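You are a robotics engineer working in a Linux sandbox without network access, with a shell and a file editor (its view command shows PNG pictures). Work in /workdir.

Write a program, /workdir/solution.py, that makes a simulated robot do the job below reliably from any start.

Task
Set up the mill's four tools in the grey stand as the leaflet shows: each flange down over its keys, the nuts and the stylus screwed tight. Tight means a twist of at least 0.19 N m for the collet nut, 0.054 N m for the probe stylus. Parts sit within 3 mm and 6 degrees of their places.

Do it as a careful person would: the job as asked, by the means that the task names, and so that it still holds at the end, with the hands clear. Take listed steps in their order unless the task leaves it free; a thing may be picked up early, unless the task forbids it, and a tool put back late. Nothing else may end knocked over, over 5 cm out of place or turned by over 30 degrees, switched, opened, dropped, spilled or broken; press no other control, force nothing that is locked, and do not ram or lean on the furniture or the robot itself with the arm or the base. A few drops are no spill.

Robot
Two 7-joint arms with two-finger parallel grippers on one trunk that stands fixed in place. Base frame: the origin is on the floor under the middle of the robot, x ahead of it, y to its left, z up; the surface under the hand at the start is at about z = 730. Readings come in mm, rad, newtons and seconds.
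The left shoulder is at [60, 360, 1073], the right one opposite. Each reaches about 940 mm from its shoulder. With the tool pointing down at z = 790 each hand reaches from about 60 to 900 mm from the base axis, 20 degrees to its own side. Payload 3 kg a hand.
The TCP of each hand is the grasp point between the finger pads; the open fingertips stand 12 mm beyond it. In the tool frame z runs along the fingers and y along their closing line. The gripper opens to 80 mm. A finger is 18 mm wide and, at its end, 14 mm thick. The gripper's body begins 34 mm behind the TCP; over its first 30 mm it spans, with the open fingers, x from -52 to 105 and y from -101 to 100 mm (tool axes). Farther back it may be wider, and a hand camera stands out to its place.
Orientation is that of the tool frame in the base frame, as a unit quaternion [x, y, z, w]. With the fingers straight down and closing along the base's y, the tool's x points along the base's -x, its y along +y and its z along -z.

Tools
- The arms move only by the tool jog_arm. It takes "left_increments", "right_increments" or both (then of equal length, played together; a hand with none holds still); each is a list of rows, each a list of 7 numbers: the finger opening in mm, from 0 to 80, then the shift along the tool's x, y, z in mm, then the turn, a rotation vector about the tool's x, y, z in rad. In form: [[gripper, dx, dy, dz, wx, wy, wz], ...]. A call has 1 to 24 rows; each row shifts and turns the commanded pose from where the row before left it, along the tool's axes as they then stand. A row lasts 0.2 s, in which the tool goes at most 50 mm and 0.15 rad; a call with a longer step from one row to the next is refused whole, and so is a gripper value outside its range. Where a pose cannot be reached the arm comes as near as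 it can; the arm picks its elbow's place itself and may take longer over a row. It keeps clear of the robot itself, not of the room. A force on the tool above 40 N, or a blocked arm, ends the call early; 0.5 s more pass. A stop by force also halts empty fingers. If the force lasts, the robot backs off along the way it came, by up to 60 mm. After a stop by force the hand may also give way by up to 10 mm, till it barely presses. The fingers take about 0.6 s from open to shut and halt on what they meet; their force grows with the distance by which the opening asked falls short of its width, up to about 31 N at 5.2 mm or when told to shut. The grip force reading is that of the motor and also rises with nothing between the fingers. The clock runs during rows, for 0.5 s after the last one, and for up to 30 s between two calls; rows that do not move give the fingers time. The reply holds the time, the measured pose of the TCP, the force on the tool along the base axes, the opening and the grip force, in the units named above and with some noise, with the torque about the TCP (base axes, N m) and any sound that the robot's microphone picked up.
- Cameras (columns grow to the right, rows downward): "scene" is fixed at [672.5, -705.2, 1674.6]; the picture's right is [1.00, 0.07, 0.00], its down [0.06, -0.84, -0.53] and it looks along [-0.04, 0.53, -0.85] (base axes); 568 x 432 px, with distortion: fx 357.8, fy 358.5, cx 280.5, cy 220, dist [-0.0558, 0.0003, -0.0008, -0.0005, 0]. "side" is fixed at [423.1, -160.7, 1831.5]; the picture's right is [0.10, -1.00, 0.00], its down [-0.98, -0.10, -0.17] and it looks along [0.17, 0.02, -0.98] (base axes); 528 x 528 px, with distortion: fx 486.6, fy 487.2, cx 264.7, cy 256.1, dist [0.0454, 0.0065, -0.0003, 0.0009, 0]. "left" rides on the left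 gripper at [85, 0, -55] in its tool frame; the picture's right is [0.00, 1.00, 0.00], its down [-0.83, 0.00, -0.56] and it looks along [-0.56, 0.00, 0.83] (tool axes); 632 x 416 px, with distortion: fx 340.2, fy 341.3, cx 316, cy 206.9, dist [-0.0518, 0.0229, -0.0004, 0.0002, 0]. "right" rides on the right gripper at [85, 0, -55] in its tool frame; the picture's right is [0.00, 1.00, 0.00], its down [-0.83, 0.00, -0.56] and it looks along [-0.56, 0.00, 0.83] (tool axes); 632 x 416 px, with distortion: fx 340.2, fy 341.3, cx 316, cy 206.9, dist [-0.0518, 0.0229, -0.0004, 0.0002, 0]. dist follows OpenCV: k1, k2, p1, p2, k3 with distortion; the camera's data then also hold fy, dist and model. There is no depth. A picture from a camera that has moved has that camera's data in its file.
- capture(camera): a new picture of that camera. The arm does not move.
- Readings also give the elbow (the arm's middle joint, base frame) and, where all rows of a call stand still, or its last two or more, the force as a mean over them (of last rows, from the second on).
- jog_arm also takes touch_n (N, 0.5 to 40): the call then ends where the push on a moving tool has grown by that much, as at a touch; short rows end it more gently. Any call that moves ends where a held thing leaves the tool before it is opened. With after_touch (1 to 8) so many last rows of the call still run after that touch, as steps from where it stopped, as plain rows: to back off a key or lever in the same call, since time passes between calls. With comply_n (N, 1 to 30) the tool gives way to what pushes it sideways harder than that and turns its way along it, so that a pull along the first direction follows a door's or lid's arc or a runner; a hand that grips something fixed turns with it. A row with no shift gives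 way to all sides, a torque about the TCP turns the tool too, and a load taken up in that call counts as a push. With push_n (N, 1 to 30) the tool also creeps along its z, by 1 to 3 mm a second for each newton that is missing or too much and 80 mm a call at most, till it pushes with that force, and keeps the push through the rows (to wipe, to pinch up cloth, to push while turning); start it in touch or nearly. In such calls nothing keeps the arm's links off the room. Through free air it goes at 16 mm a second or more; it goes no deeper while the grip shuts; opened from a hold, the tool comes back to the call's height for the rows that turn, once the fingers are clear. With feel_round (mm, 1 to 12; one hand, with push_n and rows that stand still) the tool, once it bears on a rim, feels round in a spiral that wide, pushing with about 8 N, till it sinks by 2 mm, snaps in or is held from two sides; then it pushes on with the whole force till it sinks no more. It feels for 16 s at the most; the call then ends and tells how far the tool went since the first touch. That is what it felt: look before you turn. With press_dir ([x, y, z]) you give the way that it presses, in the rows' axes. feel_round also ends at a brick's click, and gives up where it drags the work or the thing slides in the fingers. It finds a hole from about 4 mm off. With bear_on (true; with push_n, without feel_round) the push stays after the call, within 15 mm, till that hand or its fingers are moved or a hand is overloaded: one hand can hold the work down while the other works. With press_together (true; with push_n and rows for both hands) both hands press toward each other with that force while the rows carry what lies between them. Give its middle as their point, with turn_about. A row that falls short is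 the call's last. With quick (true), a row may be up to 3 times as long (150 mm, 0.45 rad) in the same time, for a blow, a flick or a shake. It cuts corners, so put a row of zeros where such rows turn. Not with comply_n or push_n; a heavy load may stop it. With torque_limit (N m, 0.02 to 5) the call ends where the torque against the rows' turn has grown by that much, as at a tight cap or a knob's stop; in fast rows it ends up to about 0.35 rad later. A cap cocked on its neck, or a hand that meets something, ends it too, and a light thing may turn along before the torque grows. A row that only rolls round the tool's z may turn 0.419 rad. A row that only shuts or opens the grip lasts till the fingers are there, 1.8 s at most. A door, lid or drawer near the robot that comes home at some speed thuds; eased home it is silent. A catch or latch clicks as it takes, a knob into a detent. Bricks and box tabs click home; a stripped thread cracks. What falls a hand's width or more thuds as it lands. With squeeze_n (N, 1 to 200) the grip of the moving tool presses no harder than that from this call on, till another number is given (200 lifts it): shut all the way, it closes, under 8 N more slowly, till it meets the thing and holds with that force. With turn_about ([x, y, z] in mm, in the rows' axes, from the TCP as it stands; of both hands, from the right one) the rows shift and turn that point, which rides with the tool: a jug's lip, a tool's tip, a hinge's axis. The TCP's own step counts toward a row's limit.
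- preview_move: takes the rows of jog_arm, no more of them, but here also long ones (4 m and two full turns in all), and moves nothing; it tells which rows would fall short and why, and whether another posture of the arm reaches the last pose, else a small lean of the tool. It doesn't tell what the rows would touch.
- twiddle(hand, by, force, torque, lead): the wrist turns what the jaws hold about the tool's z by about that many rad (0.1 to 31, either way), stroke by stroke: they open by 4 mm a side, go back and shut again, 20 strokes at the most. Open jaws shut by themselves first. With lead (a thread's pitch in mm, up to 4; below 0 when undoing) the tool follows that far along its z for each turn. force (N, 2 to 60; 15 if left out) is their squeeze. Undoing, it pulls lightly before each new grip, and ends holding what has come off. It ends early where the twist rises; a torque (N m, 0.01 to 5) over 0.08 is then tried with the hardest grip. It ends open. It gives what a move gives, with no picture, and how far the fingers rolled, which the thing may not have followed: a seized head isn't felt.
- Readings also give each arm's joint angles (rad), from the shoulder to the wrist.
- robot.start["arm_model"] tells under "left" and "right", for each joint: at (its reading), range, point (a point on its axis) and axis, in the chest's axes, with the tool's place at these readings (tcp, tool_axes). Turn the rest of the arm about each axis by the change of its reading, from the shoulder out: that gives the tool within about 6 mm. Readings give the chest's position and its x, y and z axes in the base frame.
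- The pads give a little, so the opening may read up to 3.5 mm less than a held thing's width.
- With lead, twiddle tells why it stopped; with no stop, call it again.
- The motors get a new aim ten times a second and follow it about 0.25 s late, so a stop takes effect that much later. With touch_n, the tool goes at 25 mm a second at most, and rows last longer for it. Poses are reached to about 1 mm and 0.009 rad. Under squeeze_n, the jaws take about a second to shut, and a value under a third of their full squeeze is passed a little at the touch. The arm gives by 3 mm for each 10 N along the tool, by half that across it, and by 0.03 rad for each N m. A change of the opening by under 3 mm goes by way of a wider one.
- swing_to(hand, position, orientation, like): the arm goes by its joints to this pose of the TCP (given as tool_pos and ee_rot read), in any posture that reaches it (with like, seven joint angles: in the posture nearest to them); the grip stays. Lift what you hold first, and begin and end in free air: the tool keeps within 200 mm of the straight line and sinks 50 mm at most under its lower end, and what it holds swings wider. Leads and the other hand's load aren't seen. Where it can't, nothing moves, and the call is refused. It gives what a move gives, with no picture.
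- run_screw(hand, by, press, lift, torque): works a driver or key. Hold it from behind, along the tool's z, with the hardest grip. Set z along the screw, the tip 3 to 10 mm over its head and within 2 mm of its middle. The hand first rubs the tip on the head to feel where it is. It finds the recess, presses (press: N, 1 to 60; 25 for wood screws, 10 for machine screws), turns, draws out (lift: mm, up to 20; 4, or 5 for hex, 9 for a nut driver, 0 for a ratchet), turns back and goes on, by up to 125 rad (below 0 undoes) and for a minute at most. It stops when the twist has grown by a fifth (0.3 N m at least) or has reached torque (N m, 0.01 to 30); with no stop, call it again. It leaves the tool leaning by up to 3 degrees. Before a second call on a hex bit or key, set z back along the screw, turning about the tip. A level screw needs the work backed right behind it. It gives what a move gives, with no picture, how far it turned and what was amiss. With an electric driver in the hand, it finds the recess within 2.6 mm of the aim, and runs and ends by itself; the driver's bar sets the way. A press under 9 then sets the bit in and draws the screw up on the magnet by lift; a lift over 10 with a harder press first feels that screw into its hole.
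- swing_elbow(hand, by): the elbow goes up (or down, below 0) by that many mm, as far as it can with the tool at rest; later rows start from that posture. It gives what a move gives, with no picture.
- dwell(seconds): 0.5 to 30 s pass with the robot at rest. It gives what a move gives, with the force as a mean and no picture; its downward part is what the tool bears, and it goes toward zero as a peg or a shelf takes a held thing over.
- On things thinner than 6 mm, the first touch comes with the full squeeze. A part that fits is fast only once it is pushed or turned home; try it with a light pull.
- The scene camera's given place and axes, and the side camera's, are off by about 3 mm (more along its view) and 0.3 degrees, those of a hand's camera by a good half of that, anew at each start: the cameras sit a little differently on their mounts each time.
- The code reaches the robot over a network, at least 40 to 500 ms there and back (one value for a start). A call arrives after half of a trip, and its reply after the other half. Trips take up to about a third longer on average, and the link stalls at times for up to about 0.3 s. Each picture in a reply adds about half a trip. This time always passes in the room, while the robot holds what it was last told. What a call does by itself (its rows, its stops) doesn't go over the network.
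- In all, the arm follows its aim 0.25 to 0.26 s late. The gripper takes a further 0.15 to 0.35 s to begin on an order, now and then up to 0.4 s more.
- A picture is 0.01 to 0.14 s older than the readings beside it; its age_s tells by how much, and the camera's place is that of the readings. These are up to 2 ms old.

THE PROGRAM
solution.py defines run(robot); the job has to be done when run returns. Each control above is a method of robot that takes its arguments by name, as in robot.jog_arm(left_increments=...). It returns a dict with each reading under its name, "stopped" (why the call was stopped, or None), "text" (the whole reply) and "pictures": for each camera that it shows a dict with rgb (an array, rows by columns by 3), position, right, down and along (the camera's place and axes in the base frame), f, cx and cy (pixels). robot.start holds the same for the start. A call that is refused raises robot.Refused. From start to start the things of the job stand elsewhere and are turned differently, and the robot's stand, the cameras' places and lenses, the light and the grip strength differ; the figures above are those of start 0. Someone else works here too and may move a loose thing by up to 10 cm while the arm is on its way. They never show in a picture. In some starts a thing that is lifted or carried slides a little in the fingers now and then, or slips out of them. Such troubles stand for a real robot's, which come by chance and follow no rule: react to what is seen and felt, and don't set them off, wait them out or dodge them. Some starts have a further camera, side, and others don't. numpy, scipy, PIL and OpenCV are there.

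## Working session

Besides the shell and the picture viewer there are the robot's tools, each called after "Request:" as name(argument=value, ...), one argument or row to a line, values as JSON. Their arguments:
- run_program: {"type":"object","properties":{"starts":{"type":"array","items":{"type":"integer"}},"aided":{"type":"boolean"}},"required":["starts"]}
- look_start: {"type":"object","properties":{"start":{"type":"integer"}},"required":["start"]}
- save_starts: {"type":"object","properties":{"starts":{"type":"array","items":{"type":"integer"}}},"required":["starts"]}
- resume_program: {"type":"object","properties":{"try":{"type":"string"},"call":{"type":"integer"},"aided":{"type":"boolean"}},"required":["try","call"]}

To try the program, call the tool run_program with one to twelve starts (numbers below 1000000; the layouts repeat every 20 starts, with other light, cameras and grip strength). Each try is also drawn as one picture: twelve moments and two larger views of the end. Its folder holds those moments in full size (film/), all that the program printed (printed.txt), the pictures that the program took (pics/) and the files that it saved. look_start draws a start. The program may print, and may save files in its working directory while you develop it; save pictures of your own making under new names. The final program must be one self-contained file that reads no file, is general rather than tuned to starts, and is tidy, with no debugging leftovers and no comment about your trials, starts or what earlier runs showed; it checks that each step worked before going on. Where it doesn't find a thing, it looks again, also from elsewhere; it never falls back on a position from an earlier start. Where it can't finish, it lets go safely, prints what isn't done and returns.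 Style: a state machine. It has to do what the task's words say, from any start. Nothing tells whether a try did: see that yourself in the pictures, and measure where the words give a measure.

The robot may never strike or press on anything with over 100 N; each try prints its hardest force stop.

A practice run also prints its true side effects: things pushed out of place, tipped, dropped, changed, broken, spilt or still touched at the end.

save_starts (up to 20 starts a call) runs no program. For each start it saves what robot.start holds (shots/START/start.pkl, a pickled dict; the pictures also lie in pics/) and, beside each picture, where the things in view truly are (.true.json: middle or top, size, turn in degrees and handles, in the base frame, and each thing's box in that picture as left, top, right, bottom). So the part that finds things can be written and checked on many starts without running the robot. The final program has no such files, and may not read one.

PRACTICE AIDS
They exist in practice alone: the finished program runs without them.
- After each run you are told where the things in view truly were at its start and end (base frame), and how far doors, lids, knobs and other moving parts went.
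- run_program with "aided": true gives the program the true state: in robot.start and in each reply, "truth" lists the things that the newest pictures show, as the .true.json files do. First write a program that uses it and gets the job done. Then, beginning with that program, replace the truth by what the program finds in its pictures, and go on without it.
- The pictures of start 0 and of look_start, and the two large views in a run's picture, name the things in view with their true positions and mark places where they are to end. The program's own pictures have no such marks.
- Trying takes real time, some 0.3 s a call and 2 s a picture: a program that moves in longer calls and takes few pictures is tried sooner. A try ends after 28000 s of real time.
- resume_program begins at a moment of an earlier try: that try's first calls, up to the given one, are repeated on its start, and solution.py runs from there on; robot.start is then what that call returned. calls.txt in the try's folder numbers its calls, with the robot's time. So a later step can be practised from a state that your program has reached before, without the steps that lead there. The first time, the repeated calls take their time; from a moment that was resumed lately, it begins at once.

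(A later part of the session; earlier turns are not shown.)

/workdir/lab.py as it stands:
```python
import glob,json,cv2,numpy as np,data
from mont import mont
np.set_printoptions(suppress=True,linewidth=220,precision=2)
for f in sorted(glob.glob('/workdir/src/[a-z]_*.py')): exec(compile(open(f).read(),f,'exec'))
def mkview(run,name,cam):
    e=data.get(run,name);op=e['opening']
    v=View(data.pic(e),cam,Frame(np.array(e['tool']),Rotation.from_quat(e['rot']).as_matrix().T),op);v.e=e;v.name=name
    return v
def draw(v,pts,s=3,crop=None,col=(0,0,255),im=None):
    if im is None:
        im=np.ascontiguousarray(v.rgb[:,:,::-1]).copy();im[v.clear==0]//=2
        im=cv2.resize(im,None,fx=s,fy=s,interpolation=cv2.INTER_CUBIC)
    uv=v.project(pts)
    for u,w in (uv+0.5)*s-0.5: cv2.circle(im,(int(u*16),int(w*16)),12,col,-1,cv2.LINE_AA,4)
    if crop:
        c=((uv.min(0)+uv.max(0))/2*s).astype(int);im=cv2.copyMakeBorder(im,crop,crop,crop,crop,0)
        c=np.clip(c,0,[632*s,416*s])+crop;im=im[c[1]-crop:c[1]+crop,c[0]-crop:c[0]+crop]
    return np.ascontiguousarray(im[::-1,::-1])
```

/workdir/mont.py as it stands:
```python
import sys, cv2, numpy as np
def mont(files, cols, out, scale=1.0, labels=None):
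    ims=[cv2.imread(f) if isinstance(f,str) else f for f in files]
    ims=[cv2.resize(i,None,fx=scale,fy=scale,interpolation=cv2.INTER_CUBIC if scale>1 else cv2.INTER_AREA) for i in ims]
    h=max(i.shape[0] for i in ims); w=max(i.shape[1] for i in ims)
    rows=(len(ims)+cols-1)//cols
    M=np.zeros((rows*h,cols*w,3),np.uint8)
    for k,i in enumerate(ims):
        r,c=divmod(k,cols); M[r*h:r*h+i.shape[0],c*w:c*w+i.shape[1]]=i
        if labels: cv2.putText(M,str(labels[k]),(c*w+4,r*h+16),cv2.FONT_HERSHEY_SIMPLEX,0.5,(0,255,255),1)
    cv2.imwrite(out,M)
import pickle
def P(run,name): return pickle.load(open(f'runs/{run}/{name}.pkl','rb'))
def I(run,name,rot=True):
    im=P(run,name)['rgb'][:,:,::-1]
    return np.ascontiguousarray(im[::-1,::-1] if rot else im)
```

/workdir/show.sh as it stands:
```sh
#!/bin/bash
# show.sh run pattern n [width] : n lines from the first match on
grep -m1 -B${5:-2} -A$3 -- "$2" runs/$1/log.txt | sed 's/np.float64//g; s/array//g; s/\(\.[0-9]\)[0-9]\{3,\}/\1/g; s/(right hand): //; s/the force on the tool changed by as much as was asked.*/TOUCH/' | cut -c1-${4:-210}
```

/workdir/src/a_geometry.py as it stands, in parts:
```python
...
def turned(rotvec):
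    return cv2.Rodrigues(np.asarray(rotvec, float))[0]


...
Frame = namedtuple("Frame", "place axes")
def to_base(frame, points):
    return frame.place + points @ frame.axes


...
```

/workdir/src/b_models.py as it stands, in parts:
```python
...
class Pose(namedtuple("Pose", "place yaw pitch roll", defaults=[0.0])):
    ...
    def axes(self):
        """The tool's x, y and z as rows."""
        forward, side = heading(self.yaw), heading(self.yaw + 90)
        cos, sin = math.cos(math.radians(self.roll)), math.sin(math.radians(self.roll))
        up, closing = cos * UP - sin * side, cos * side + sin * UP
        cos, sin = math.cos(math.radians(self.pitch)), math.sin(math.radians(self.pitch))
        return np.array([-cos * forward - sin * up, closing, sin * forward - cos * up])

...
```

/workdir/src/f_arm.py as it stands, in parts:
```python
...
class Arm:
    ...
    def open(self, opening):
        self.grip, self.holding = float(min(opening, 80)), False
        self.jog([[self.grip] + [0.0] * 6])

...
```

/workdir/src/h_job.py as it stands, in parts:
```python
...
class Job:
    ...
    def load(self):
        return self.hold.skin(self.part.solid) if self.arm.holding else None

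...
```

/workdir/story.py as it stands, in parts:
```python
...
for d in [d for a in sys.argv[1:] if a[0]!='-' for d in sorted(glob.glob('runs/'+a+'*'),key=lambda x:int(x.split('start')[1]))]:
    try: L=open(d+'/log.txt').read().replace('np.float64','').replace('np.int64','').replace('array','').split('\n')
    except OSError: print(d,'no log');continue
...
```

Request:
run_program(
  starts=[14,15,16,17,18,19,21,25],
  aided=true,
)

```text
start 14: the program ran to its end; ended at 1804 s after 846 calls; force stops 0; side effects: none; picture: runs/020_start14/film.png
truly, at the start (base frame, mm): collet chuck middle [559.0, 173.0, 808.0], turned -65.0 degrees; large collet middle [547.0, -512.0, 763.0], turned -90.0 degrees; end mill middle [667.0, -446.0, 771.0], turned -90.0 degrees; collet chuck middle [559.0, 91.0, 808.0], turned -125.0 degrees; medium collet middle [547.0, -570.0, 763.0], turned -90.0 degrees; chamfer mill middle [667.0, -490.0, 769.0], turned -90.0 degrees; collet chuck middle [641.0, 91.0, 808.0], turned -30.0 degrees; small collet middle [547.0, -454.0, 763.0], turned -90.0 degrees; twist drill middle [667.0, -534.0, 774.0], turned -90.0 degrees; touch probe middle [641.0, 173.0, 818.0], turned -75.0 degrees; collet nut middle [613.0, -446.0, 766.0], turned -78.0 degrees; collet nut middle [613.0, -509.0, 766.0], turned -87.0 degrees; collet nut middle [598.0, -583.0, 766.0], turned -88.0 degrees; probe stylus middle [667.0, -578.0, 771.0], turned -90.0 degrees; toe strap middle [581.0, 433.0, 737.0], turned 3.0 degrees; setting block middle [730.0, 418.0, 748.0], turned 0.0 degrees
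truly, at the end (base frame, mm): collet chuck middle [670.0, -231.0, 808.0], turned -90.0 degrees; large collet middle [670.0, -68.0, 878.0], turned -108.0 degrees; end mill middle [670.0, -68.0, 897.0], turned -122.0 degrees; collet chuck middle [670.0, -150.0, 808.0], turned -91.0 degrees; medium collet middle [670.0, -150.0, 878.0], turned -104.0 degrees; chamfer mill middle [670.0, -150.0, 895.0], turned -116.0 degrees; collet chuck middle [670.0, -67.0, 808.0], turned -91.0 degrees; small collet middle [506.0, -226.0, 742.0], turned -129.0 degrees; twist drill middle [667.0, -534.0, 774.0], turned -90.0 degrees; touch probe middle [630.0, -164.0, 762.0], turned 178.0 degrees; collet nut middle [670.0, -67.0, 885.0], turned -86.0 degrees; collet nut middle [670.0, -150.0, 885.0], turned -66.0 degrees; collet nut middle [598.0, -583.0, 766.0], turned -88.0 degrees; probe stylus middle [667.0, -578.0, 771.0], turned -90.0 degrees; leaflet middle [944.0, -213.0, 863.0], turned -80.0 degrees; toe strap middle [581.0, 505.0, 737.0], turned -2.0 degrees
Trouble in carry (chuck): it slipped out of the fingers
Trouble in insert (chuck): injected
Trouble in carry (chuck): injected
Trouble in grasp (chuck): the fingers met something
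Trouble in carry (probe): it slipped out of the fingers
Trouble in locate (probe): the arm was stopped (blocked)
Trouble in carry (blue collet): it slipped out of the fingers
Trouble in grasp (blue collet): the fingers met something
Trouble in grasp (blue collet): the fingers met something
Trouble in grasp (blue collet): the fingers met something
Trouble in grasp (blue collet): the fingers met something
Trouble in grasp (blue collet): the fingers met something
Trouble in insert (nut): injected
Not done: the probe of pocket 4
Not done: the stylus of pocket 4
Not done: the blue collet of pocket 3
Not done: the drill of pocket 3
Not done: the nut of pocket 3
clock 1804.3 calls 846 pictures 251

start 15: the program ran to its end; ended at 2376 s after 1011 calls; force stops 0; side effects: none; picture: runs/020_start15/film.png
truly, at the start (base frame, mm): collet chuck middle [559.0, 173.0, 808.0], turned -65.0 degrees; large collet middle [547.0, -512.0, 763.0], turned -90.0 degrees; end mill middle [667.0, -446.0, 771.0], turned -90.0 degrees; collet chuck middle [559.0, 91.0, 808.0], turned -125.0 degrees; medium collet middle [547.0, -570.0, 763.0], turned -90.0 degrees; chamfer mill middle [667.0, -490.0, 769.0], turned -90.0 degrees; collet chuck middle [641.0, 91.0, 808.0], turned -30.0 degrees; small collet middle [547.0, -454.0, 763.0], turned -90.0 degrees; twist drill middle [667.0, -534.0, 774.0], turned -90.0 degrees; touch probe middle [641.0, 173.0, 818.0], turned -75.0 degrees; collet nut middle [611.0, -439.0, 766.0], turned -86.0 degrees; collet nut middle [621.0, -515.0, 766.0], turned -95.0 degrees; collet nut middle [601.0, -576.0, 766.0], turned -96.0 degrees; probe stylus middle [667.0, -578.0, 771.0], turned -90.0 degrees; toe strap middle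 [581.0, 433.0, 737.0], turned 3.0 degrees; setting block middle [730.0, 418.0, 748.0], turned 0.0 degrees
truly, at the end (base frame, mm): collet chuck middle [670.0, -230.0, 808.0], turned -90.0 degrees; large collet middle [670.0, -67.0, 878.0], turned -109.0 degrees; end mill middle [670.0, -67.0, 897.0], turned -121.0 degrees; collet chuck middle [670.0, -149.0, 808.0], turned 89.0 degrees; medium collet middle [670.0, -149.0, 878.0], turned -79.0 degrees; chamfer mill middle [670.0, -149.0, 895.0], turned -116.0 degrees; collet chuck middle [670.0, -67.0, 808.0], turned -91.0 degrees; small collet middle [670.0, -231.0, 878.0], turned -114.0 degrees; twist drill middle [632.0, -230.0, 864.0], turned -116.0 degrees; touch probe middle [670.0, -312.0, 818.0], turned -91.0 degrees; collet nut middle [657.0, -95.0, 742.0], turned -55.0 degrees; collet nut middle [670.0, -149.0, 885.0], turned -76.0 degrees; collet nut middle [601.0, -576.0, 766.0], turned -96.0 degrees; probe stylus middle [670.0, -312.0, 919.0], turned -106.0 degrees; toe strap middle [581.0, 505.0, 737.0], turned -2.0 degrees; toe strap middle [581.0, 433.0, 737.0], turned 3.0 degrees
Trouble in carry (chuck): injected
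Trouble in insert (green collet): injected
Trouble in carry (drill): injected
Trouble in carry (nut): injected
Not done: the drill of pocket 3
Not done: the nut of pocket 3
Not done: the nut of pocket 1
clock 2376.1 calls 1011 pictures 348

start 16: the program ran to its end; ended at 1040 s after 617 calls; force stops 0; side effects: none; picture: runs/020_start16/film.png
truly, at the start (base frame, mm): collet chuck middle [559.0, 173.0, 808.0], turned -65.0 degrees; large collet middle [547.0, -512.0, 763.0], turned -90.0 degrees; end mill middle [667.0, -446.0, 771.0], turned -90.0 degrees; collet chuck middle [559.0, 91.0, 808.0], turned -125.0 degrees; medium collet middle [547.0, -570.0, 763.0], turned -90.0 degrees; chamfer mill middle [667.0, -490.0, 769.0], turned -90.0 degrees; collet chuck middle [641.0, 91.0, 808.0], turned -30.0 degrees; small collet middle [547.0, -454.0, 763.0], turned -90.0 degrees; twist drill middle [667.0, -534.0, 774.0], turned -90.0 degrees; touch probe middle [641.0, 173.0, 818.0], turned -75.0 degrees; collet nut middle [607.0, -448.0, 766.0], turned -90.0 degrees; collet nut middle [607.0, -512.0, 766.0], turned -90.0 degrees; collet nut middle [602.0, -584.0, 766.0], turned -88.0 degrees; probe stylus middle [667.0, -578.0, 771.0], turned -90.0 degrees; toe strap middle [581.0, 433.0, 737.0], turned 3.0 degrees; setting block middle [730.0, 418.0, 748.0], turned 0.0 degrees
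truly, at the end (base frame, mm): collet chuck middle [670.0, -231.0, 808.0], turned -90.0 degrees; large collet middle [670.0, -66.0, 878.0], turned -180.0 degrees; end mill middle [670.0, -66.0, 897.0], turned 87.0 degrees; collet chuck middle [670.0, -149.0, 808.0], turned -89.0 degrees; medium collet middle [670.0, -149.0, 878.0], turned -101.0 degrees; chamfer mill middle [670.0, -149.0, 895.0], turned -10.0 degrees; collet chuck middle [670.0, -66.0, 808.0], turned -89.0 degrees; small collet middle [670.0, -231.0, 878.0], turned -111.0 degrees; twist drill middle [781.0, -218.0, 734.0], turned 102.0 degrees; touch probe middle [670.0, -313.0, 818.0], turned -90.0 degrees; collet nut middle [664.0, -468.0, 766.0], turned -100.0 degrees; collet nut middle [507.0, -236.0, 742.0], turned 2.0 degrees; collet nut middle [602.0, -584.0, 766.0], turned -88.0 degrees; probe stylus middle [608.0, -340.0, 737.0], turned 60.0 degrees; toe strap middle [581.0, 505.0, 737.0], turned -2.0 degrees; toe strap middle [581.0, 433.0, 737.0], turned 3.0 degrees
in locate (drill): the arm was stopped (blocked)
Trouble in locate (drill): the arm was stopped (blocked)
Trouble in locate (drill): the arm was stopped (blocked)
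Trouble in locate (drill): the arm was stopped (blocked)
Trouble in locate (drill): the arm was stopped (blocked)
Trouble in locate (drill): the arm was stopped (blocked)
Trouble in locate (drill): the arm was stopped (blocked)
Trouble in locate (drill): the arm was stopped (blocked)
Trouble in locate (drill): the arm was stopped (blocked)
Trouble in locate (drill): the arm was stopped (blocked)
Trouble in locate (drill): the arm was stopped (blocked)
Trouble in locate (drill): the arm was stopped (blocked)
Trouble in locate (drill): the arm was stopped (blocked)
Trouble in locate (drill): the arm was stopped (blocked)
Trouble in locate (nut): the arm was stopped (blocked)
Trouble in locate (nut): the arm was stopped (blocked)
Trouble in locate (nut): the arm was stopped (blocked)
Trouble in locate (nut): the arm was stopped (blocked)
Trouble in locate (nut): the arm was stopped (blocked)
Trouble in locate (nut): the arm was stopped (blocked)
Trouble in locate (nut): the arm was stopped (blocked)
Trouble in locate (nut): the arm was stopped (blocked)
Trouble in locate (nut): the arm was stopped (blocked)
Trouble in locate (nut): the arm was stopped (blocked)
Trouble in grasp (nut): the fingers did not close on it
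Trouble in search (nut): the arm was stopped (blocked)
Trouble in search (nut): the arm was stopped (blocked)
Trouble in search (nut): the arm was stopped (blocked)
Trouble in carry (nut): injected
Trouble in search (nut): the arm was stopped (blocked)
Trouble in search (nut): the arm was stopped (blocked)
Trouble in search (nut): the arm was stopped (blocked)
Trouble in search (nut): the arm was stopped (blocked)
Trouble in search (nut): the arm was stopped (blocked)
Trouble in search (nut): the arm was stopped (blocked)
Trouble in carry (stylus): injected
Trouble in grasp (stylus): the fingers did not close on it
Trouble in search (stylus): the arm was stopped (blocked)
Trouble in search (stylus): the arm was stopped (blocked)
Trouble in search (stylus): the arm was stopped (blocked)
Trouble in search (stylus): the arm was stopped (blocked)
Trouble in search (stylus): the arm was stopped (blocked)
Not done: the drill of pocket 3
Not done: the nut of pocket 3
Not done: the nut of pocket 1
Not done: the nut of pocket 2
Not done: the stylus of pocket 4
clock 1040.3 calls 617 pictures 124

start 17: the program ran to its end; ended at 1196 s after 637 calls; force stops 0; side effects: none; picture: runs/020_start17/film.png
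truly, at the start (base frame, mm): collet chuck middle [559.0, 173.0, 808.0], turned -65.0 degrees; large collet middle [547.0, -512.0, 763.0], turned -90.0 degrees; end mill middle [667.0, -446.0, 771.0], turned -90.0 degrees; collet chuck middle [559.0, 91.0, 808.0], turned -125.0 degrees; medium collet middle [547.0, -570.0, 763.0], turned -90.0 degrees; chamfer mill middle [667.0, -490.0, 769.0], turned -90.0 degrees; collet chuck middle [641.0, 91.0, 808.0], turned -30.0 degrees; small collet middle [547.0, -454.0, 763.0], turned -90.0 degrees; twist drill middle [667.0, -534.0, 774.0], turned -90.0 degrees; touch probe middle [641.0, 173.0, 818.0], turned -75.0 degrees; collet nut middle [605.0, -453.0, 766.0], turned -88.0 degrees; collet nut middle [612.0, -512.0, 766.0], turned -90.0 degrees; collet nut middle [614.0, -580.0, 766.0], turned -102.0 degrees; probe stylus middle [667.0, -578.0, 771.0], turned -90.0 degrees; leaflet middle [887.0, -76.0, 863.0], turned -110.0 degrees; toe strap middle [581.0, 433.0, 737.0], turned 3.0 degrees
truly, at the end (base frame, mm): collet chuck middle [670.0, -231.0, 808.0], turned -91.0 degrees; large collet middle [670.0, -67.0, 878.0], turned -94.0 degrees; end mill middle [670.0, -67.0, 897.0], turned -116.0 degrees; collet chuck middle [670.0, -149.0, 808.0], turned -91.0 degrees; medium collet middle [670.0, -149.0, 878.0], turned -106.0 degrees; chamfer mill middle [670.0, -149.0, 895.0], turned -117.0 degrees; collet chuck middle [670.0, -67.0, 808.0], turned -91.0 degrees; small collet middle [670.0, -231.0, 878.0], turned -114.0 degrees; twist drill middle [670.0, -231.0, 900.0], turned -112.0 degrees; touch probe middle [670.0, -313.0, 818.0], turned -91.0 degrees; collet nut middle [670.0, -67.0, 885.0],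 turned -109.0 degrees; collet nut middle [670.0, -149.0, 884.0], turned 18.0 degrees; collet nut middle [670.0, -231.0, 884.0], turned 142.0 degrees; probe stylus middle [670.0, -313.0, 919.0], turned -89.0 degrees; leaflet middle [887.0, -76.0, 863.0], turned -110.0 degrees; toe strap middle [581.0, 505.0, 737.0], turned -2.0 degrees
Trouble in lift (red collet): injected
Trouble in carry (chamfer mill): injected
clock 1195.5 calls 637 pictures 77

start 18: the program ran to its end; ended at 1741 s after 744 calls; force stops 0; side effects: tl chuck1 on the floor; picture: runs/020_start18/film.png
truly, at the start (base frame, mm): collet chuck middle [559.0, 173.0, 808.0], turned -65.0 degrees; large collet middle [547.0, -512.0, 763.0], turned -90.0 degrees; end mill middle [667.0, -446.0, 771.0], turned -90.0 degrees; collet chuck middle [559.0, 91.0, 808.0], turned -125.0 degrees; medium collet middle [547.0, -570.0, 763.0], turned -90.0 degrees; chamfer mill middle [667.0, -490.0, 769.0], turned -90.0 degrees; collet chuck middle [641.0, 91.0, 808.0], turned -30.0 degrees; small collet middle [547.0, -454.0, 763.0], turned -90.0 degrees; twist drill middle [667.0, -534.0, 774.0], turned -90.0 degrees; touch probe middle [641.0, 173.0, 818.0], turned -75.0 degrees; collet nut middle [597.0, -440.0, 766.0], turned -92.0 degrees; collet nut middle [618.0, -499.0, 766.0], turned -86.0 degrees; collet nut middle [610.0, -573.0, 766.0], turned -82.0 degrees; probe stylus middle [667.0, -578.0, 771.0], turned -90.0 degrees; setting block middle [730.0, 418.0, 748.0], turned 0.0 degrees; toe strap middle [581.0, 433.0, 737.0], turned 3.0 degrees
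truly, at the end (base frame, mm): collet chuck middle [670.0, -230.0, 808.0], turned -91.0 degrees; large collet middle [670.0, -68.0, 878.0], turned 40.0 degrees; end mill middle [670.0, -68.0, 897.0], turned -122.0 degrees; collet chuck middle [155.0, -132.0, 71.0], turned -62.0 degrees; medium collet middle [547.0, -570.0, 763.0], turned -90.0 degrees; chamfer mill middle [667.0, -490.0, 769.0], turned -90.0 degrees; collet chuck middle [670.0, -67.0, 808.0], turned -91.0 degrees; small collet middle [670.0, -231.0, 878.0], turned -66.0 degrees; twist drill middle [670.0, -231.0, 900.0], turned -115.0 degrees; touch probe middle [670.0, -313.0, 818.0], turned -91.0 degrees; collet nut middle [670.0, -67.0, 885.0], turned -117.0 degrees; collet nut middle [670.0, -230.0, 884.0], turned -171.0 degrees; collet nut middle [610.0, -573.0, 766.0], turned -82.0 degrees; probe stylus middle [670.0, -313.0, 919.0], turned -90.0 degrees; toe strap middle [581.0, 505.0, 737.0], turned -2.0 degrees; toe strap middle [581.0, 433.0, 737.0], turned 3.0 degrees
Trouble in carry (chuck): injected
Trouble in insert (chuck): injected
Trouble in carry (red collet): injected
Trouble in carry (red collet): it slipped out of the fingers
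Trouble in carry (blue collet): it slipped out of the fingers
Trouble in carry (nut): it slipped out of the fingers
Not done: the chuck of pocket 2
Not done: the green collet of pocket 2
Not done: the chamfer mill of pocket 2
Not done: the nut of pocket 2
clock 1740.8 calls 744 pictures 219

start 19: the program ran to its end; ended at 1402 s after 652 calls; force stops 0; side effects: none; picture: runs/020_start19/film.png
truly, at the start (base frame, mm): collet chuck middle [559.0, 173.0, 808.0], turned -65.0 degrees; large collet middle [547.0, -512.0, 763.0], turned -90.0 degrees; end mill middle [667.0, -446.0, 771.0], turned -90.0 degrees; collet chuck middle [559.0, 91.0, 808.0], turned -125.0 degrees; medium collet middle [547.0, -570.0, 763.0], turned -90.0 degrees; chamfer mill middle [667.0, -490.0, 769.0], turned -90.0 degrees; collet chuck middle [641.0, 91.0, 808.0], turned -30.0 degrees; small collet middle [547.0, -454.0, 763.0], turned -90.0 degrees; twist drill middle [667.0, -534.0, 774.0], turned -90.0 degrees; touch probe middle [641.0, 173.0, 818.0], turned -75.0 degrees; collet nut middle [611.0, -450.0, 766.0], turned -94.0 degrees; collet nut middle [622.0, -517.0, 766.0], turned -85.0 degrees; collet nut middle [598.0, -583.0, 766.0], turned -93.0 degrees; probe stylus middle [667.0, -578.0, 771.0], turned -90.0 degrees; setting block middle [730.0, 418.0, 748.0], turned 0.0 degrees; toe strap middle [581.0, 433.0, 737.0], turned 3.0 degrees
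truly, at the end (base frame, mm): collet chuck middle [670.0, -231.0, 808.0], turned -90.0 degrees; large collet middle [670.0, -66.0, 878.0], turned -111.0 degrees; end mill middle [792.0, -239.0, 738.0], turned -121.0 degrees; collet chuck middle [670.0, -148.0, 808.0], turned -91.0 degrees; medium collet middle [670.0, -148.0, 878.0], turned -121.0 degrees; chamfer mill middle [670.0, -148.0, 895.0], turned -119.0 degrees; collet chuck middle [670.0, -66.0, 808.0], turned -90.0 degrees; small collet middle [670.0, -230.0, 878.0], turned -116.0 degrees; twist drill middle [671.0, -230.0, 900.0], turned 163.0 degrees; touch probe middle [670.0, -312.0, 818.0], turned -91.0 degrees; collet nut middle [670.0, -148.0, 885.0], turned 6.0 degrees; collet nut middle [611.0, -253.0, 742.0], turned -21.0 degrees; collet nut middle [598.0, -583.0, 766.0], turned -93.0 degrees; probe stylus middle [670.0, -312.0, 919.0], turned -90.0 degrees; toe strap middle [581.0, 505.0, 737.0], turned -2.0 degrees; toe strap middle [581.0, 433.0, 737.0], turned 3.0 degrees
Trouble in carry (green collet): injected
Trouble in insert (end mill): injected
Trouble in grasp (end mill): there is no room to grip it
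Trouble in grasp (end mill): there is no room to grip it
Trouble in grasp (end mill): there is no room to grip it
Trouble in grasp (end mill): there is no room to grip it
Trouble in grasp (end mill): there is no room to grip it
Trouble in grasp (end mill): there is no room to grip it
Trouble in grasp (end mill): there is no room to grip it
Trouble in grasp (end mill): there is no room to grip it
Trouble in grasp (end mill): there is no room to grip it
Trouble in grasp (end mill): there is no room to grip it
Trouble in grasp (end mill): there is no room to grip it
Trouble in carry (drill): injected
Trouble in carry (nut): injected
Trouble in insert (nut): the arm was stopped (blocked)
Trouble in carry (nut): it slipped out of the fingers
Trouble in grasp (nut): there is no room to grip it
Trouble in grasp (nut): there is no room to grip it
Trouble in grasp (nut): there is no room to grip it
Trouble in grasp (nut): there is no room to grip it
Trouble in grasp (nut): there is no room to grip it
Trouble in grasp (nut): there is no room to grip it
Trouble in grasp (nut): there is no room to grip it
Not done: the end mill of pocket 1
Not done: the nut of pocket 1
Not done: the nut of pocket 3
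clock 1402.1 calls 652 pictures 134

start 21: the program ran to its end; ended at 2662 s after 1970 calls; force stops 0; side effects: none; picture: runs/020_start21/film.png
truly, at the start (base frame, mm): collet chuck middle [559.0, 173.0, 808.0], turned -65.0 degrees; large collet middle [547.0, -512.0, 763.0], turned -90.0 degrees; end mill middle [667.0, -446.0, 771.0], turned -90.0 degrees; collet chuck middle [559.0, 91.0, 808.0], turned -125.0 degrees; medium collet middle [547.0, -570.0, 763.0], turned -90.0 degrees; chamfer mill middle [667.0, -490.0, 769.0], turned -90.0 degrees; collet chuck middle [641.0, 91.0, 808.0], turned -30.0 degrees; small collet middle [547.0, -454.0, 763.0], turned -90.0 degrees; twist drill middle [667.0, -534.0, 774.0], turned -90.0 degrees; touch probe middle [641.0, 173.0, 818.0], turned -75.0 degrees; collet nut middle [597.0, -453.0, 766.0], turned -90.0 degrees; collet nut middle [607.0, -512.0, 766.0], turned -90.0 degrees; collet nut middle [622.0, -581.0, 766.0], turned -86.0 degrees; probe stylus middle [667.0, -578.0, 771.0], turned -90.0 degrees; toe strap middle [581.0, 433.0, 737.0], turned 3.0 degrees; setting block middle [730.0, 418.0, 748.0], turned 0.0 degrees
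truly, at the end (base frame, mm): collet chuck middle [670.0, -231.0, 808.0], turned -91.0 degrees; large collet middle [670.0, -66.0, 878.0], turned -120.0 degrees; end mill middle [669.0, -66.0, 897.0], turned -119.0 degrees; collet chuck middle [670.0, -149.0, 808.0], turned -91.0 degrees; medium collet middle [670.0, -149.0, 878.0], turned -100.0 degrees; chamfer mill middle [670.0, -149.0, 895.0], turned -108.0 degrees; collet chuck middle [670.0, -66.0, 808.0], turned -90.0 degrees; small collet middle [670.0, -231.0, 878.0], turned -120.0 degrees; twist drill middle [670.0, -231.0, 900.0], turned -115.0 degrees; touch probe middle [670.0, -313.0, 818.0], turned -91.0 degrees; collet nut middle [570.0, -459.0, 766.0], turned -87.0 degrees; collet nut middle [670.0, -149.0, 885.0], turned 83.0 degrees; collet nut middle [670.0, -231.0, 884.0], turned -103.0 degrees; probe stylus middle [670.0, -313.0, 919.0], turned -103.0 degrees; toe strap middle [581.0, 505.0, 737.0], turned -2.0 degrees; toe strap middle [581.0, 433.0, 737.0], turned 3.0 degrees
Trouble in insert (chuck): injected
Trouble in carry (red collet): injected
Trouble in insert (blue collet): injected
Trouble in insert (nut): it does not go in
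Trouble in insert (nut): it does not go in
Trouble in insert (nut): it does not go in
Trouble in insert (nut): it does not go in
Trouble in insert (nut): it does not go in
Trouble in insert (nut): it does not go in
Trouble in insert (nut): it does not go in
Trouble in insert (nut): it does not go in
Trouble in insert (nut): it does not go in
Trouble in insert (nut): it does not go in
Trouble in insert (nut): it does not go in
Trouble in insert (nut): it does not go in
Trouble in insert (nut): it does not go in
Trouble in insert (nut): injected
Trouble in carry (nut): injected
Not done: the nut of pocket 1
clock 2662.2 calls 1970 pictures 115

start 25: the program ran to its end; ended at 1550 s after 750 calls; force stops 0; side effects: none; picture: runs/020_start25/film.png
truly, at the start (base frame, mm): collet chuck middle [559.0, 173.0, 808.0], turned -65.0 degrees; large collet middle [547.0, -512.0, 763.0], turned -90.0 degrees; end mill middle [667.0, -446.0, 771.0], turned -90.0 degrees; collet chuck middle [559.0, 91.0, 808.0], turned -125.0 degrees; medium collet middle [547.0, -570.0, 763.0], turned -90.0 degrees; chamfer mill middle [667.0, -490.0, 769.0], turned -90.0 degrees; collet chuck middle [641.0, 91.0, 808.0], turned -30.0 degrees; small collet middle [547.0, -454.0, 763.0], turned -90.0 degrees; twist drill middle [667.0, -534.0, 774.0], turned -90.0 degrees; touch probe middle [641.0, 173.0, 818.0], turned -75.0 degrees; collet nut middle [611.0, -448.0, 766.0], turned -90.0 degrees; collet nut middle [613.0, -515.0, 766.0], turned -87.0 degrees; collet nut middle [607.0, -576.0, 766.0], turned -90.0 degrees; probe stylus middle [667.0, -578.0, 771.0], turned -90.0 degrees; setting block middle [730.0, 418.0, 748.0], turned 0.0 degrees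; toe strap middle [581.0, 433.0, 737.0], turned 3.0 degrees
truly, at the end (base frame, mm): collet chuck middle [670.0, -231.0, 808.0], turned -91.0 degrees; large collet middle [670.0, -67.0, 878.0], turned -130.0 degrees; end mill middle [670.0, -67.0, 897.0], turned -121.0 degrees; collet chuck middle [670.0, -149.0, 808.0], turned -90.0 degrees; medium collet middle [670.0, -150.0, 878.0], turned -91.0 degrees; chamfer mill middle [670.0, -150.0, 895.0], turned -107.0 degrees; collet chuck middle [670.0, -67.0, 808.0], turned -91.0 degrees; small collet middle [670.0, -231.0, 878.0], turned -117.0 degrees; twist drill middle [670.0, -231.0, 900.0], turned -127.0 degrees; touch probe middle [670.0, -313.0, 818.0], turned -91.0 degrees; collet nut middle [670.0, -67.0, 885.0], turned 167.0 degrees; collet nut middle [670.0, -149.0, 885.0], turned 101.0 degrees; collet nut middle [670.0, -231.0, 884.0], turned -115.0 degrees; probe stylus middle [670.0, -313.0, 919.0], turned -89.0 degrees; toe strap middle [581.0, 505.0, 737.0], turned -2.0 degrees; toe strap middle [581.0, 433.0, 737.0], turned 3.0 degrees
Trouble in lift (chuck): injected
Trouble in carry (red collet): injected
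Trouble in carry (green collet): injected
Trouble in carry (drill): injected
Trouble in carry (nut): injected
Trouble in grasp (nut): the fingers did not close on it
clock 1550.1 calls 750 pictures 103
```

```bash
cd /workdir && python story.py 020_
```

```text
== runs/020_start14 clock 1800.5
  43.8 ('chuck', 0) !!it slipped out of the fingers@70.0 miss search [570,-68,804] G(20,0) INJ[670,-68,973] [670,-67,809]
  142.0 ('chuck', 1) INJ[548,-89,886] search [561,-124,756] t75 b-81 G(111,-5,r-25) !!the fingers met something@202.4 miss search miss miss [561,-124,756] t75 b-81 G(-65,5,r25) held p26.0 held p26.0 [670,-149,816] G(22,0) [670,-150,809]
  411.1 ('probe', 3) !!it slipped out of the fingers@432.9 search miss miss miss miss miss miss search miss miss miss miss miss miss search miss miss miss miss miss miss search miss miss miss miss miss miss search miss miss miss miss miss miss search miss miss miss miss miss miss search miss miss miss miss !!the arm was stopped (blocked)@974.3 miss miss search **GIVE UP**
  1075.9 ('blue collet', 2) !!it slipped out of the fingers@1092.4 miss search [540,-386,747] t180 b0 lay(120,-55) [507,-226,742] t82 b4 G(4,-25) !!the fingers met something@1182.8 [507,-227,742] t82 b4 G(4,-25) !!the fingers met something@1199.4 search miss [507,-226,742] t82 b4 G(4,-25) !!the fingers met something@1261.4 search miss [507,-226,742] t82 b3 G(3,-25) !!the fingers met something@1319.8 search miss miss miss [507,-226,742] t82 b3 G(3,-25) !!the fingers met something@1393.3 search **GIVE UP**
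  1485.8 ('nut', 0) INJ[670,-68,910] [670,-67,892] screw [670,-68,886]
== runs/020_start15 clock 2372.9
  96.9 ('chuck', 1) INJ[547,-89,885] search [546,-113,756] t75 b-91 G(93,20,r-15) held p20.0 held p20.0 [669,-149,815] G(32,0) held p0.0 [670,-149,808]
  387.5 ('green collet', 1) INJ[670,-149,926] [675,-151,891] t59 b-17 G(-17,-45) [670,-149,877]
  570.9 ('drill', 2) INJ[643,-230,980] miss search miss miss miss miss miss miss search miss miss miss miss miss miss search miss miss miss miss miss miss search miss miss miss miss miss miss search miss miss miss miss miss miss search miss miss miss miss miss miss search miss miss miss miss miss miss search miss miss miss miss miss miss search **GIVE UP**
  1371.4 ('nut', 0) INJ[583,-67,905] search miss miss miss miss miss miss search miss miss miss miss miss miss search miss miss miss miss miss miss search miss miss miss miss miss miss search miss miss miss miss miss miss search miss miss miss miss miss miss search miss miss miss miss miss miss search miss miss miss miss miss miss search **GIVE UP**
== runs/020_start16 clock 1038.6
  220.2 ('red collet', 0) INJ[511,-353,780] search [516,-390,747] G(70,0) [670,-66,878]
  366.4 ('end mill', 0) INJ[670,-66,963] miss search [477,-67,738] t89 b-178 G(182,-50) [671,-65,898]
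  471.3 ('chamfer mill', 1) INJ[567,-422,828] search [476,-358,736] t91 b66 G(66,-30) held p60.8 rim2 [670,-149,895]
  566.5 ('drill', 2) INJ[525,-406,839] search [528,-400,734] t90 b-148 lay(90,0) !!it slipped out of the fingers@648.2 [520,-388,734] t90 b-112 G(72,0) held p-89.9 rim6 !!the arm was stopped (blocked)@707.3 !!the arm was stopped (blocked)@710.9 !!the arm was stopped (blocked)@713.8 !!the arm was stopped (blocked)@716.6 !!the arm was stopped (blocked)@719.4 !!the arm was stopped (blocked)@722.2 !!the arm was stopped (blocked)@725.1 !!the arm was stopped (blocked)@727.9 !!the arm was stopped (blocked)@730.7 !!the arm was stopped (blocked)@733.6 !!the arm was stopped (blocked)@736.4 !!the arm was stopped (blocked)@739.2 !!the arm was st
  761.9 ('nut', 0) !!the arm was stopped (blocked)@767.8 !!the arm was stopped (blocked)@770.6 !!the arm was stopped (blocked)@773.6 !!the arm was stopped (blocked)@776.4 !!the arm was stopped (blocked)@779.3 !!the arm was stopped (blocked)@782.2 !!the arm was stopped (blocked)@785.9 !!the arm was stopped (blocked)@788.9 [607,-448,766] G(40,0) !!the fingers did not close on it@799.8 miss !!the arm was stopped (blocked)@815.6 !!the arm was stopped (blocked)@824.9 !!the arm was stopped (blocked)@834.1 search **GIVE UP**
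  847.3 ('nut', 1) INJ[507,-210,770] !!the arm was stopped (blocked)@870.3 !!the arm was stopped (blocked)@880.7 !!the arm was stopped (blocked)@892.1 !!the arm was stopped (blocked)@901.4 !!the arm was stopped (blocked)@910.5 !!the arm was stopped (blocked)@921.3 search **GIVE UP**
  933.1 ('stylus', 3) INJ[634,-312,924] [664,-314,911] t149 b20(TRUE [608,-340,737] t90) lay(20,-45) !!the fingers did not close on it@964.0 miss !!the arm was stopped (blocked)@982.8 !!the arm was stopped (blocked)@992.8 !!the arm was stopped (blocked)@1003.1 !!the arm was stopped (blocked)@1014.6 !!the arm was stopped (blocked)@1025.2 search **GIVE UP**
== runs/020_start17 clock 1192.9
  215.6 ('red collet', 0) INJ[548,-512,793] [547,-512,763] G(10,0) [670,-67,877]
  367.4 ('chamfer mill', 1) INJ[613,-490,854] search [638,-490,789] G(20,0) [669,-149,893]
== runs/020_start18 clock 1737.2
  97.8 ('chuck', 1) INJ[547,12,948] search miss miss miss miss miss miss search miss miss miss miss miss miss search miss miss miss miss miss miss search miss miss miss miss miss miss search miss miss miss miss miss miss search miss miss miss miss miss miss search miss miss miss miss miss miss search miss miss miss miss miss miss search **GIVE UP**
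  744.7 ('chuck', 2) INJ[672,-231,974] [670,-230,809]
  834.2 ('red collet', 0) INJ[509,-162,780] search [512,-169,741] t82 b84 G(92,-50) !!it slipped out of the fingers@920.0 search [561,-127,741] t82 b-130 lay(20,15) [504,-230,741] t82 b177 G(177,-55) held p27.3 [670,-66,877]
  1032.4 ('blue collet', 2) !!it slipped out of the fingers@1051.3 search [447,-384,741] t82 b-127 G(49,30) held p-52.2 [670,-230,878]
  1221.8 ('nut', 0) !!it slipped out of the fingers@1241.6 search [557,-433,766] G(20,0) screw [670,-67,885]
== runs/020_start19 clock 1399.3
  261.2 ('green collet', 1) INJ[539,-426,831] search [568,-351,742] t89 b-81(TRUE [568,-352,742] t83) G(-89,-30) [670,-148,878]
  392.2 ('end mill', 0) INJ[670,-66,967] miss search [792,-239,738] t90 b149 !!there is no room to grip it@467.0 [792,-239,738] t90 b149 !!there is no room to grip it@478.6 [793,-239,738] t89 b149 !!there is no room to grip it@490.5 [793,-239,738] t89 b149 !!there is no room to grip it@502.2 [793,-239,738] t89 b149 !!there is no room to grip it@513.9 [793,-239,738] t89 b149 !!there is no room to grip it@525.8 [793,-239,738] t90 b149 !!there is no room to grip it@537.6 [793,-239,738] t89 b149 !!there is no room to grip it@549.5 [793,-239,738] t90 b149 !!there is no room to grip it@561.3 [793,-239,738] t90 b149 !!there is no room to grip 
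  628.5 ('drill', 2) INJ[523,-260,816] search [532,-253,734] t90 b85 lay(50,15) [524,-227,734] t90 b-1 G(-1,-15) [671,-230,898]
  970.9 ('nut', 2) INJ[508,-379,798] search [481,-351,742] t180 b0 lay(72,-55) [505,-233,751] t91 b0 G(0,-25) !!the arm was stopped (blocked)@1083.8 [506,-264,751] t90 b0 G(0,-25) !!it slipped out of the fingers@1115.5 search [611,-253,742] t180 b0 !!there is no room to grip it@1163.6 [611,-253,742] t180 b0 !!there is no room to grip it@1182.0 [611,-253,742] t180 b0 !!there is no room to grip it@1200.5 [611,-253,742] t180 b0 !!there is no room to grip it@1219.7 [611,-253,742] t180 b0 !!there is no room to grip it@1238.3 [611,-253,742] t180 b0 !!there is no room to grip it@1257.8 [611,-253,742] t180 b0 !!there is no room to grip it@
== runs/020_start21 clock 2659.7
  39.2 ('chuck', 0) INJ[671,-67,969] [670,-66,808]
  208.6 ('red collet', 0) INJ[552,-512,803] [535,-516,771] G(20,0) [670,-67,876]
  294.8 ('blue collet', 2) INJ[670,-231,924] [670,-232,877]
  431.4 ('nut', 0) held p0.0 rim31 !!it does not go in@453.0 [595,-454,766] G(70,0) held p0.0 rim31 !!it does not go in@581.9 [596,-456,766] G(-50,0) held p0.0 rim31 !!it does not go in@707.7 [595,-454,766] G(90,0) held p0.0 rim31 !!it does not go in@835.8 [596,-454,766] G(-70,0) held p0.0 rim31 !!it does not go in@963.9 [597,-454,766] G(120,0) held p0.0 rim31 !!it does not go in@1093.5 [588,-458,766] G(70,0) held p0.0 rim31 !!it does not go in@1220.6 [590,-457,766] G(60,0) held p0.0 rim31 !!it does not go in@1348.1 [581,-454,766] G(60,0) held p0.0 rim31 !!it does not go in@1475.1 [578,-456,766] G(70,0) held p0.0 rim31 !!it does no
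  2096.2 ('nut', 1) INJ[669,-148,920] [670,-149,890] screw [670,-149,885]
  2251.7 ('nut', 2) INJ[550,-558,790] search [552,-560,766] G(16,-35) screw [670,-231,884]
== runs/020_start25 clock 1546.9
  149.8 ('chuck', 2) INJ[559,173,935] [558,173,809] G(-4,0) [670,-231,809]
  269.0 ('red collet', 0) INJ[508,-162,780] search [515,-181,747] G(20,0) [670,-67,876]
  364.8 ('green collet', 1) INJ[550,-570,804] [547,-570,763] G(10,0) [670,-148,877]
  540.6 ('drill', 2) INJ[611,-534,863] search [630,-534,774](TRUE [630,-534,794] t0) G(20,0) [670,-232,900]
  872.9 ('nut', 1) INJ[506,-317,788] search [506,-330,742] G(20,0) !!the fingers did not close on it@939.4 miss search [568,-265,742] G(0,0) screw [670,-149,886]
```

```bash
cd /workdir && ./show.sh 020_start21 "STATE insert ('nut', 0)" 16 200 3; grep -n "SEEN" runs/020_start21/log.txt | sed -n 8,26p | cut -c1-200; grep CAL runs/020_start21/log.txt
```

```text
    447.8 #252 2 {'touch_n': 22} [ 596.6 -453.3  786.1] yaw 49 p -0 F [0.6, 0.5, -1.9] Tz -0.01 op 40.7 j7 -1.262 
 447.8 #252 STATE carry ('nut', 0) att 1
    453.0 #253 22  [677.5 -66.1 974.1] yaw 41 p -0 F [0.0, 0.4, -1.3] Tz -0.02 op 40.7 j7 -0.4 
 453.0 #253 STATE insert ('nut', 0) att 1
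    455.6 #254 14 {'touch_n': 5} [678.2 -66.7 939.6] yaw 41 p -0 F [0.2, 0.4, -0.7] Tz -0.02 op 40.6 j7 -0.408 ['stopped in row 10 TOUCH
    456.5 #255 1  [677.5 -67.9 940.3] yaw 41 p -0 F [0.5, 0.3, -0.5] Tz 0.01 op 40.6 j7 -0.408 
    457.7 #256 12 {'touch_n': 4} [677.5 -67.6 939.8] yaw 41 p -0 F [0.0, 0.4, 0.1] Tz -0.01 op 40.6 j7 -0.408 ['stopped in row 3 TOUCH
    457.7 #257 picture 55
  HELD [ 0.2  0.  25.2] pitch 0.0 foot [677.3 -67.8 914.6] centre [677.2 -67.8 926.8] TRUE [677.0, -68.0, 927.0] yaw -97.0 tilt 1 z [915.0, 940.0]
  entered False [670.2 -66.7 823.8] height 90.8
    458.9 #258 1  [676.  -66.9 943. ] yaw 41 p -0 F [1.1, -0.4, -1.6] Tz 0.02 op 40.6 j7 -0.405 
    459.8 #259 1  [677.5 -66.8 942.5] yaw 41 p -0 F [0.2, -0.3, -1.8] Tz 0.0 op 40.6 j7 -0.405 
    461.2 #260 14 {'touch_n': 4} [677.7 -66.5 939.6] yaw 41 p -0 F [0.1, 0.1, -0.3] Tz -0.02 op 40.6 j7 -0.405 ['stopped in row 3 TOUCH
  entered False [671.4 -66.7 823.8] height 90.6
    462.0 #261 1  [677.3 -67.1 943.5] yaw 41 p -0 F [-0.1, 0.7, -0.9] Tz 0.03 op 40.6 j7 -0.405 
    462.9 #262 1  [677.7 -66.  942.9] yaw 41 p -0 F [-0.4, 0.0, -1.3] Tz 0.01 op 40.6 j7 -0.403 
    464.2 #263 14 {'touch_n': 4} [677.9 -65.9 939.7] yaw 41 p -0 F [0.2, 0.4, -0.8] Tz -0.02 op 40.6 j7 -0.403 ['stopped in row 3 TOUCH
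  entered False [670.8 -65.6 823.8] height 90.7
    465.1 #264 1  [677.6 -66.4 943.3] yaw 41 p -0 F [0.0, 0.4, -1.4] Tz -0.03 op 40.6 j7 -0.403 
    466.0 #265 1  [676.8 -66.  942.9] yaw 41 p -0 F [-0.1, -0.5, -1.7] Tz 0.03 op 40.6 j7 -0.401 
162:  SEEN judge 0.53 centre [ 670.  -312.5  818.2] foot z 735.4 tilt 0.0 bearing 0 slot 89.5 TRUE [670.0, -313.0, 818.0] yaw -90.0 tilt 0 z [735.0, 901.0]
170:  SEEN judge 0.68 centre [ 547.1 -511.8  763.1] foot z 745.8 tilt 0.0 bearing 0 slot None TRUE [547.0, -512.0, 763.0] yaw -90.0 tilt 0 z [746.0, 781.0]
192:  SEEN judge 0.50 centre [ 535.  -515.5  771. ] foot z 753.8 tilt 0.0 bearing 0 slot None TRUE [535.0, -515.0, 771.0] yaw -97.0 tilt 0 z [754.0, 789.0]
217:  SEEN judge 0.70 centre [670.4 -66.7 875.9] foot z 858.6 tilt 0.0 bearing 0 slot None TRUE [670.0, -67.0, 878.0] yaw -117.0 tilt 0 z [860.0, 895.0]
225:  SEEN judge 0.67 centre [ 547.1 -570.   763. ] foot z 745.8 tilt 0.0 bearing 0 slot None TRUE [547.0, -570.0, 763.0] yaw -90.0 tilt 0 z [746.0, 781.0]
250:  SEEN judge 0.67 centre [ 669.5 -148.4  877. ] foot z 859.7 tilt 0.0 bearing 0 slot None TRUE [670.0, -149.0, 878.0] yaw -107.0 tilt 0 z [860.0, 895.0]
258:  SEEN judge 0.63 centre [ 547.5 -453.8  763.1] foot z 745.8 tilt 0.0 bearing 0 slot None TRUE [547.0, -454.0, 763.0] yaw -90.0 tilt 0 z [746.0, 781.0]
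282:  SEEN judge 0.68 centre [ 670.2 -231.6  876.9] foot z 859.6 tilt 0.0 bearing 0 slot None TRUE [670.0, -231.0, 878.0] yaw -116.0 tilt 0 z [860.0, 895.0]
290:  SEEN judge 0.51 centre [ 667.3 -445.7  770.8] foot z 733.8 tilt 0.0 bearing 0 slot None TRUE [667.0, -446.0, 771.0] yaw -90.0 tilt 0 z [734.0, 808.0]
315:  SEEN judge 0.46 centre [670.3 -66.8 896.8] foot z 859.8 tilt 0.0 bearing 0 slot None TRUE [670.0, -67.0, 897.0] yaw -121.0 tilt 0 z [860.0, 934.0]
323:  SEEN judge 0.62 centre [ 667.4 -489.6  768.8] foot z 733.8 tilt 0.0 bearing 0 slot None TRUE [667.0, -490.0, 769.0] yaw -90.0 tilt 0 z [734.0, 804.0]
348:  SEEN judge 0.43 centre [ 669.6 -148.7  893.4] foot z 858.4 tilt 0.0 bearing 0 slot None TRUE [669.0, -149.0, 895.0] yaw -117.0 tilt 0 z [860.0, 930.0]
356:  SEEN judge 0.44 centre [ 667.2 -533.9  773.8] foot z 733.8 tilt 0.0 bearing 0 slot None TRUE [667.0, -534.0, 774.0] yaw -90.0 tilt 0 z [734.0, 814.0]
380:  SEEN judge 0.42 centre [ 670.  -231.7  898.7] foot z 858.7 tilt 0.0 bearing 0 slot None TRUE [670.0, -231.0, 900.0] yaw -114.0 tilt 0 z [860.0, 940.0]
388:  SEEN judge 0.62 centre [ 596.9 -453.3  765.9] foot z 753.6 tilt 0.0 bearing 0 slot None TRUE [597.0, -453.0, 766.0] yaw -90.0 tilt 0 z [754.0, 779.0]
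540:  SEEN judge 0.63 centre [ 595.1 -454.5  765.9] foot z 753.6 tilt 0.0 bearing 0 slot None TRUE [595.0, -455.0, 766.0] yaw -88.0 tilt 0 z [754.0, 779.0]
693:  SEEN judge 0.54 centre [ 595.7 -455.5  765.8] foot z 753.6 tilt 0.0 bearing 0 slot None TRUE [596.0, -455.0, 766.0] yaw -89.0 tilt 0 z [754.0, 779.0]
845:  SEEN judge 0.63 centre [ 595.4 -454.3  765.8] foot z 753.6 tilt 0.0 bearing 0 slot None TRUE [595.0, -454.0, 766.0] yaw -89.0 tilt 0 z [754.0, 779.0]
998:  SEEN judge 0.56 centre [ 596.4 -454.3  765.9] foot z 753.6 tilt 0.0 bearing 0 slot None TRUE [596.0, -454.0, 766.0] yaw -89.0 tilt 0 z [754.0, 779.0]
  CAL bench 729.8 [array([ 605.3, -511.8,  753.8]), array([599.7, 132.1, 823.8]), array([ 670.1, -189.8,  823.8])] [ 0.3  0.4 -3.1  2.6 -1.2  4.7] [0.4 0.2 0.4]
```

```bash
cd /workdir && grep -n "GRIP\|INJECT\|STATE insert\|STATE lift" runs/020_start21/log.txt | sed -n 1,48p | sed 's/np.float64//g; s/np.int64//g; s/array//g; s/\(\.[0-9]\)[0-9]\{3,\}/\1/g' | cut -c1-90 | grep -v STATE; cat > t_o.py <<'EOF'
from lab import *
import pickle,sys
st,C=pickle.load(open(f'runs/{sys.argv[1]}/calls.pkl','rb'))
fr=lambda r:Frame(np.array(r['right_tool_pos']),Rotation.from_quat(r['right_ee_rot']).as_matrix().T)
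aim=fr(st);E=[];n=0
for name,k,r in C:
    n+=1
    if name!='jog_arm' or 'right_increments' not in k or isinstance(r,str): continue
    a=np.array(k.get('turn_about',[0,0,0]));pure=not any(np.any(x[4:]) and np.abs(x[4:]).max()>1e-4 for x in k['right_increments'])
    for x in k['right_increments']:
        x=np.array(x);A=turned(x[4:]).T@aim.axes;aim=Frame(to_base(aim,x[1:4]+a)-a@A,A)
    m=fr(r)
    if r['stopped'] and not pure or 'push_n' in k:
        if E: e=np.array(E);print('  mean',e.mean(0),'sd',e.std(0),len(e))
        print(r['clock'],n,'resync',r['stopped'] and r['stopped'][:30],list(k));aim=m;E=[]
        if r['clock']>float(sys.argv[2]): break
        continue
    E.append(np.degrees(Rotation.from_matrix(m.axes.T@aim.axes).as_rotvec()))
    if r['stopped'] and len(E)>3 or len(E)>25: e=np.array(E);print(r['clock'],n,'  mean',e.mean(0),'sd',e.std(0),len(e));E=[]
    if r['clock']>float(sys.argv[2]): break
EOF
python t_o.py 020_start21 460 | cut -c1-120
```

```text
35:  GRIP Pose(place=([641.2,  91.1, 876.1]), yaw=(43.5), pitch=(-0.4), roll=(-0.0)) op 48
45:  INJECT 1/3 [670.6 -67.  968.6]
67:  GRIP Pose(place=([559.1,  91.3, 875.8]), yaw=(40.0), pitch=(-0.5), roll=(0.0)) op 48.
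100:  GRIP Pose(place=([559. , 173.1, 876.1]), yaw=(40.0), pitch=(-0.3), roll=(0.0)) op 48
137:  GRIP Pose(place=([640.6, 173.2, 876.3]), yaw=(30.0), pitch=(-0.0), roll=(0.1)) op 60
173:  GRIP Pose(place=([ 547.1, -511.8,  780.8]), yaw=(20.0), pitch=(0.0), roll=(0.0)) op 
181:  INJECT 1/25 [ 552.4 -511.8  802.8]
195:  GRIP Pose(place=([ 535. , -515.5,  788.8]), yaw=(20.0), pitch=(0.0), roll=(0.0)) op 
228:  GRIP Pose(place=([ 547.1, -570. ,  780.8]), yaw=(20.0), pitch=(0.0), roll=(0.0)) op 
261:  GRIP Pose(place=([ 547.5, -453.8,  780.8]), yaw=(20.0), pitch=(0.0), roll=(0.0)) op 
271:  INJECT 0/3 [ 670.1 -231.2  923.9]
293:  GRIP Pose(place=([ 667.3, -445.7,  797.8]), yaw=(30.0), pitch=(0.0), roll=(0.0)) op 
326:  GRIP Pose(place=([ 667.4, -489.6,  793.8]), yaw=(30.0), pitch=(0.0), roll=(0.0)) op 
359:  GRIP Pose(place=([ 667.2, -533.9,  803.8]), yaw=(20.0), pitch=(0.0), roll=(0.0)) op 
391:  GRIP Pose(place=([ 596.9, -453.3,  778.6]), yaw=(50.0), pitch=(0.0), roll=(0.0)) op 
543:  GRIP Pose(place=([ 595.1, -454.5,  778.6]), yaw=(70.0), pitch=(0.0), roll=(0.0)) op 
696:  GRIP Pose(place=([ 595.7, -455.5,  778.6]), yaw=(-50.0), pitch=(0.0), roll=(0.0)) op
848:  GRIP Pose(place=([ 595.4, -454.3,  778.6]), yaw=(90.0), pitch=(0.0), roll=(0.0)) op 
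1001:  GRIP Pose(place=([ 596.4, -454.3,  778.6]), yaw=(-70.0), pitch=(0.0), roll=(0.0)) o
16.7 9   mean [-0.11 -0.11  0.12] sd [0.09 0.12 0.13] 5
97.2 49   mean [-0.1  -0.03  0.1 ] sd [0.15 0.1  0.16] 26
111.6 54   mean [-0.04 -0.03 -0.12] sd [0.14 0.1  0.06] 5
151.7 75   mean [-0.03 -0.04  0.1 ] sd [0.07 0.14 0.17] 16
153.7 77 resync None ['right_increments', 'push_n', 'press_dir', 'turn_about']
156.0 78 resync None ['right_increments', 'push_n', 'press_dir', 'turn_about']
198.8 99   mean [-0.07 -0.12  0.98] sd [0.12 0.11 0.27] 16
200.8 101 resync None ['right_increments', 'push_n', 'press_dir', 'turn_about']
254.0 135   mean [-0.23 -0.01 -0.85] sd [0.16 0.12 0.24] 26
288.3 156   mean [-0.22  0.06 -0.79] sd [0.13 0.09 0.13] 16
347.1 192   mean [-0.3   0.06 -0.87] sd [0.15 0.11 0.16] 26
388.8 216   mean [-0.3   0.05 -0.96] sd [0.09 0.08 0.16] 19
424.2 236   mean [-0.19  0.1  -1.02] sd [0.16 0.14 0.17] 15
455.6 254   mean [-0.29  0.01 -1.05] sd [0.17 0.11 0.16] 13
461.2 260   mean [-0.16  0.04 -0.91] sd [0.03 0.06 0.07] 5
```

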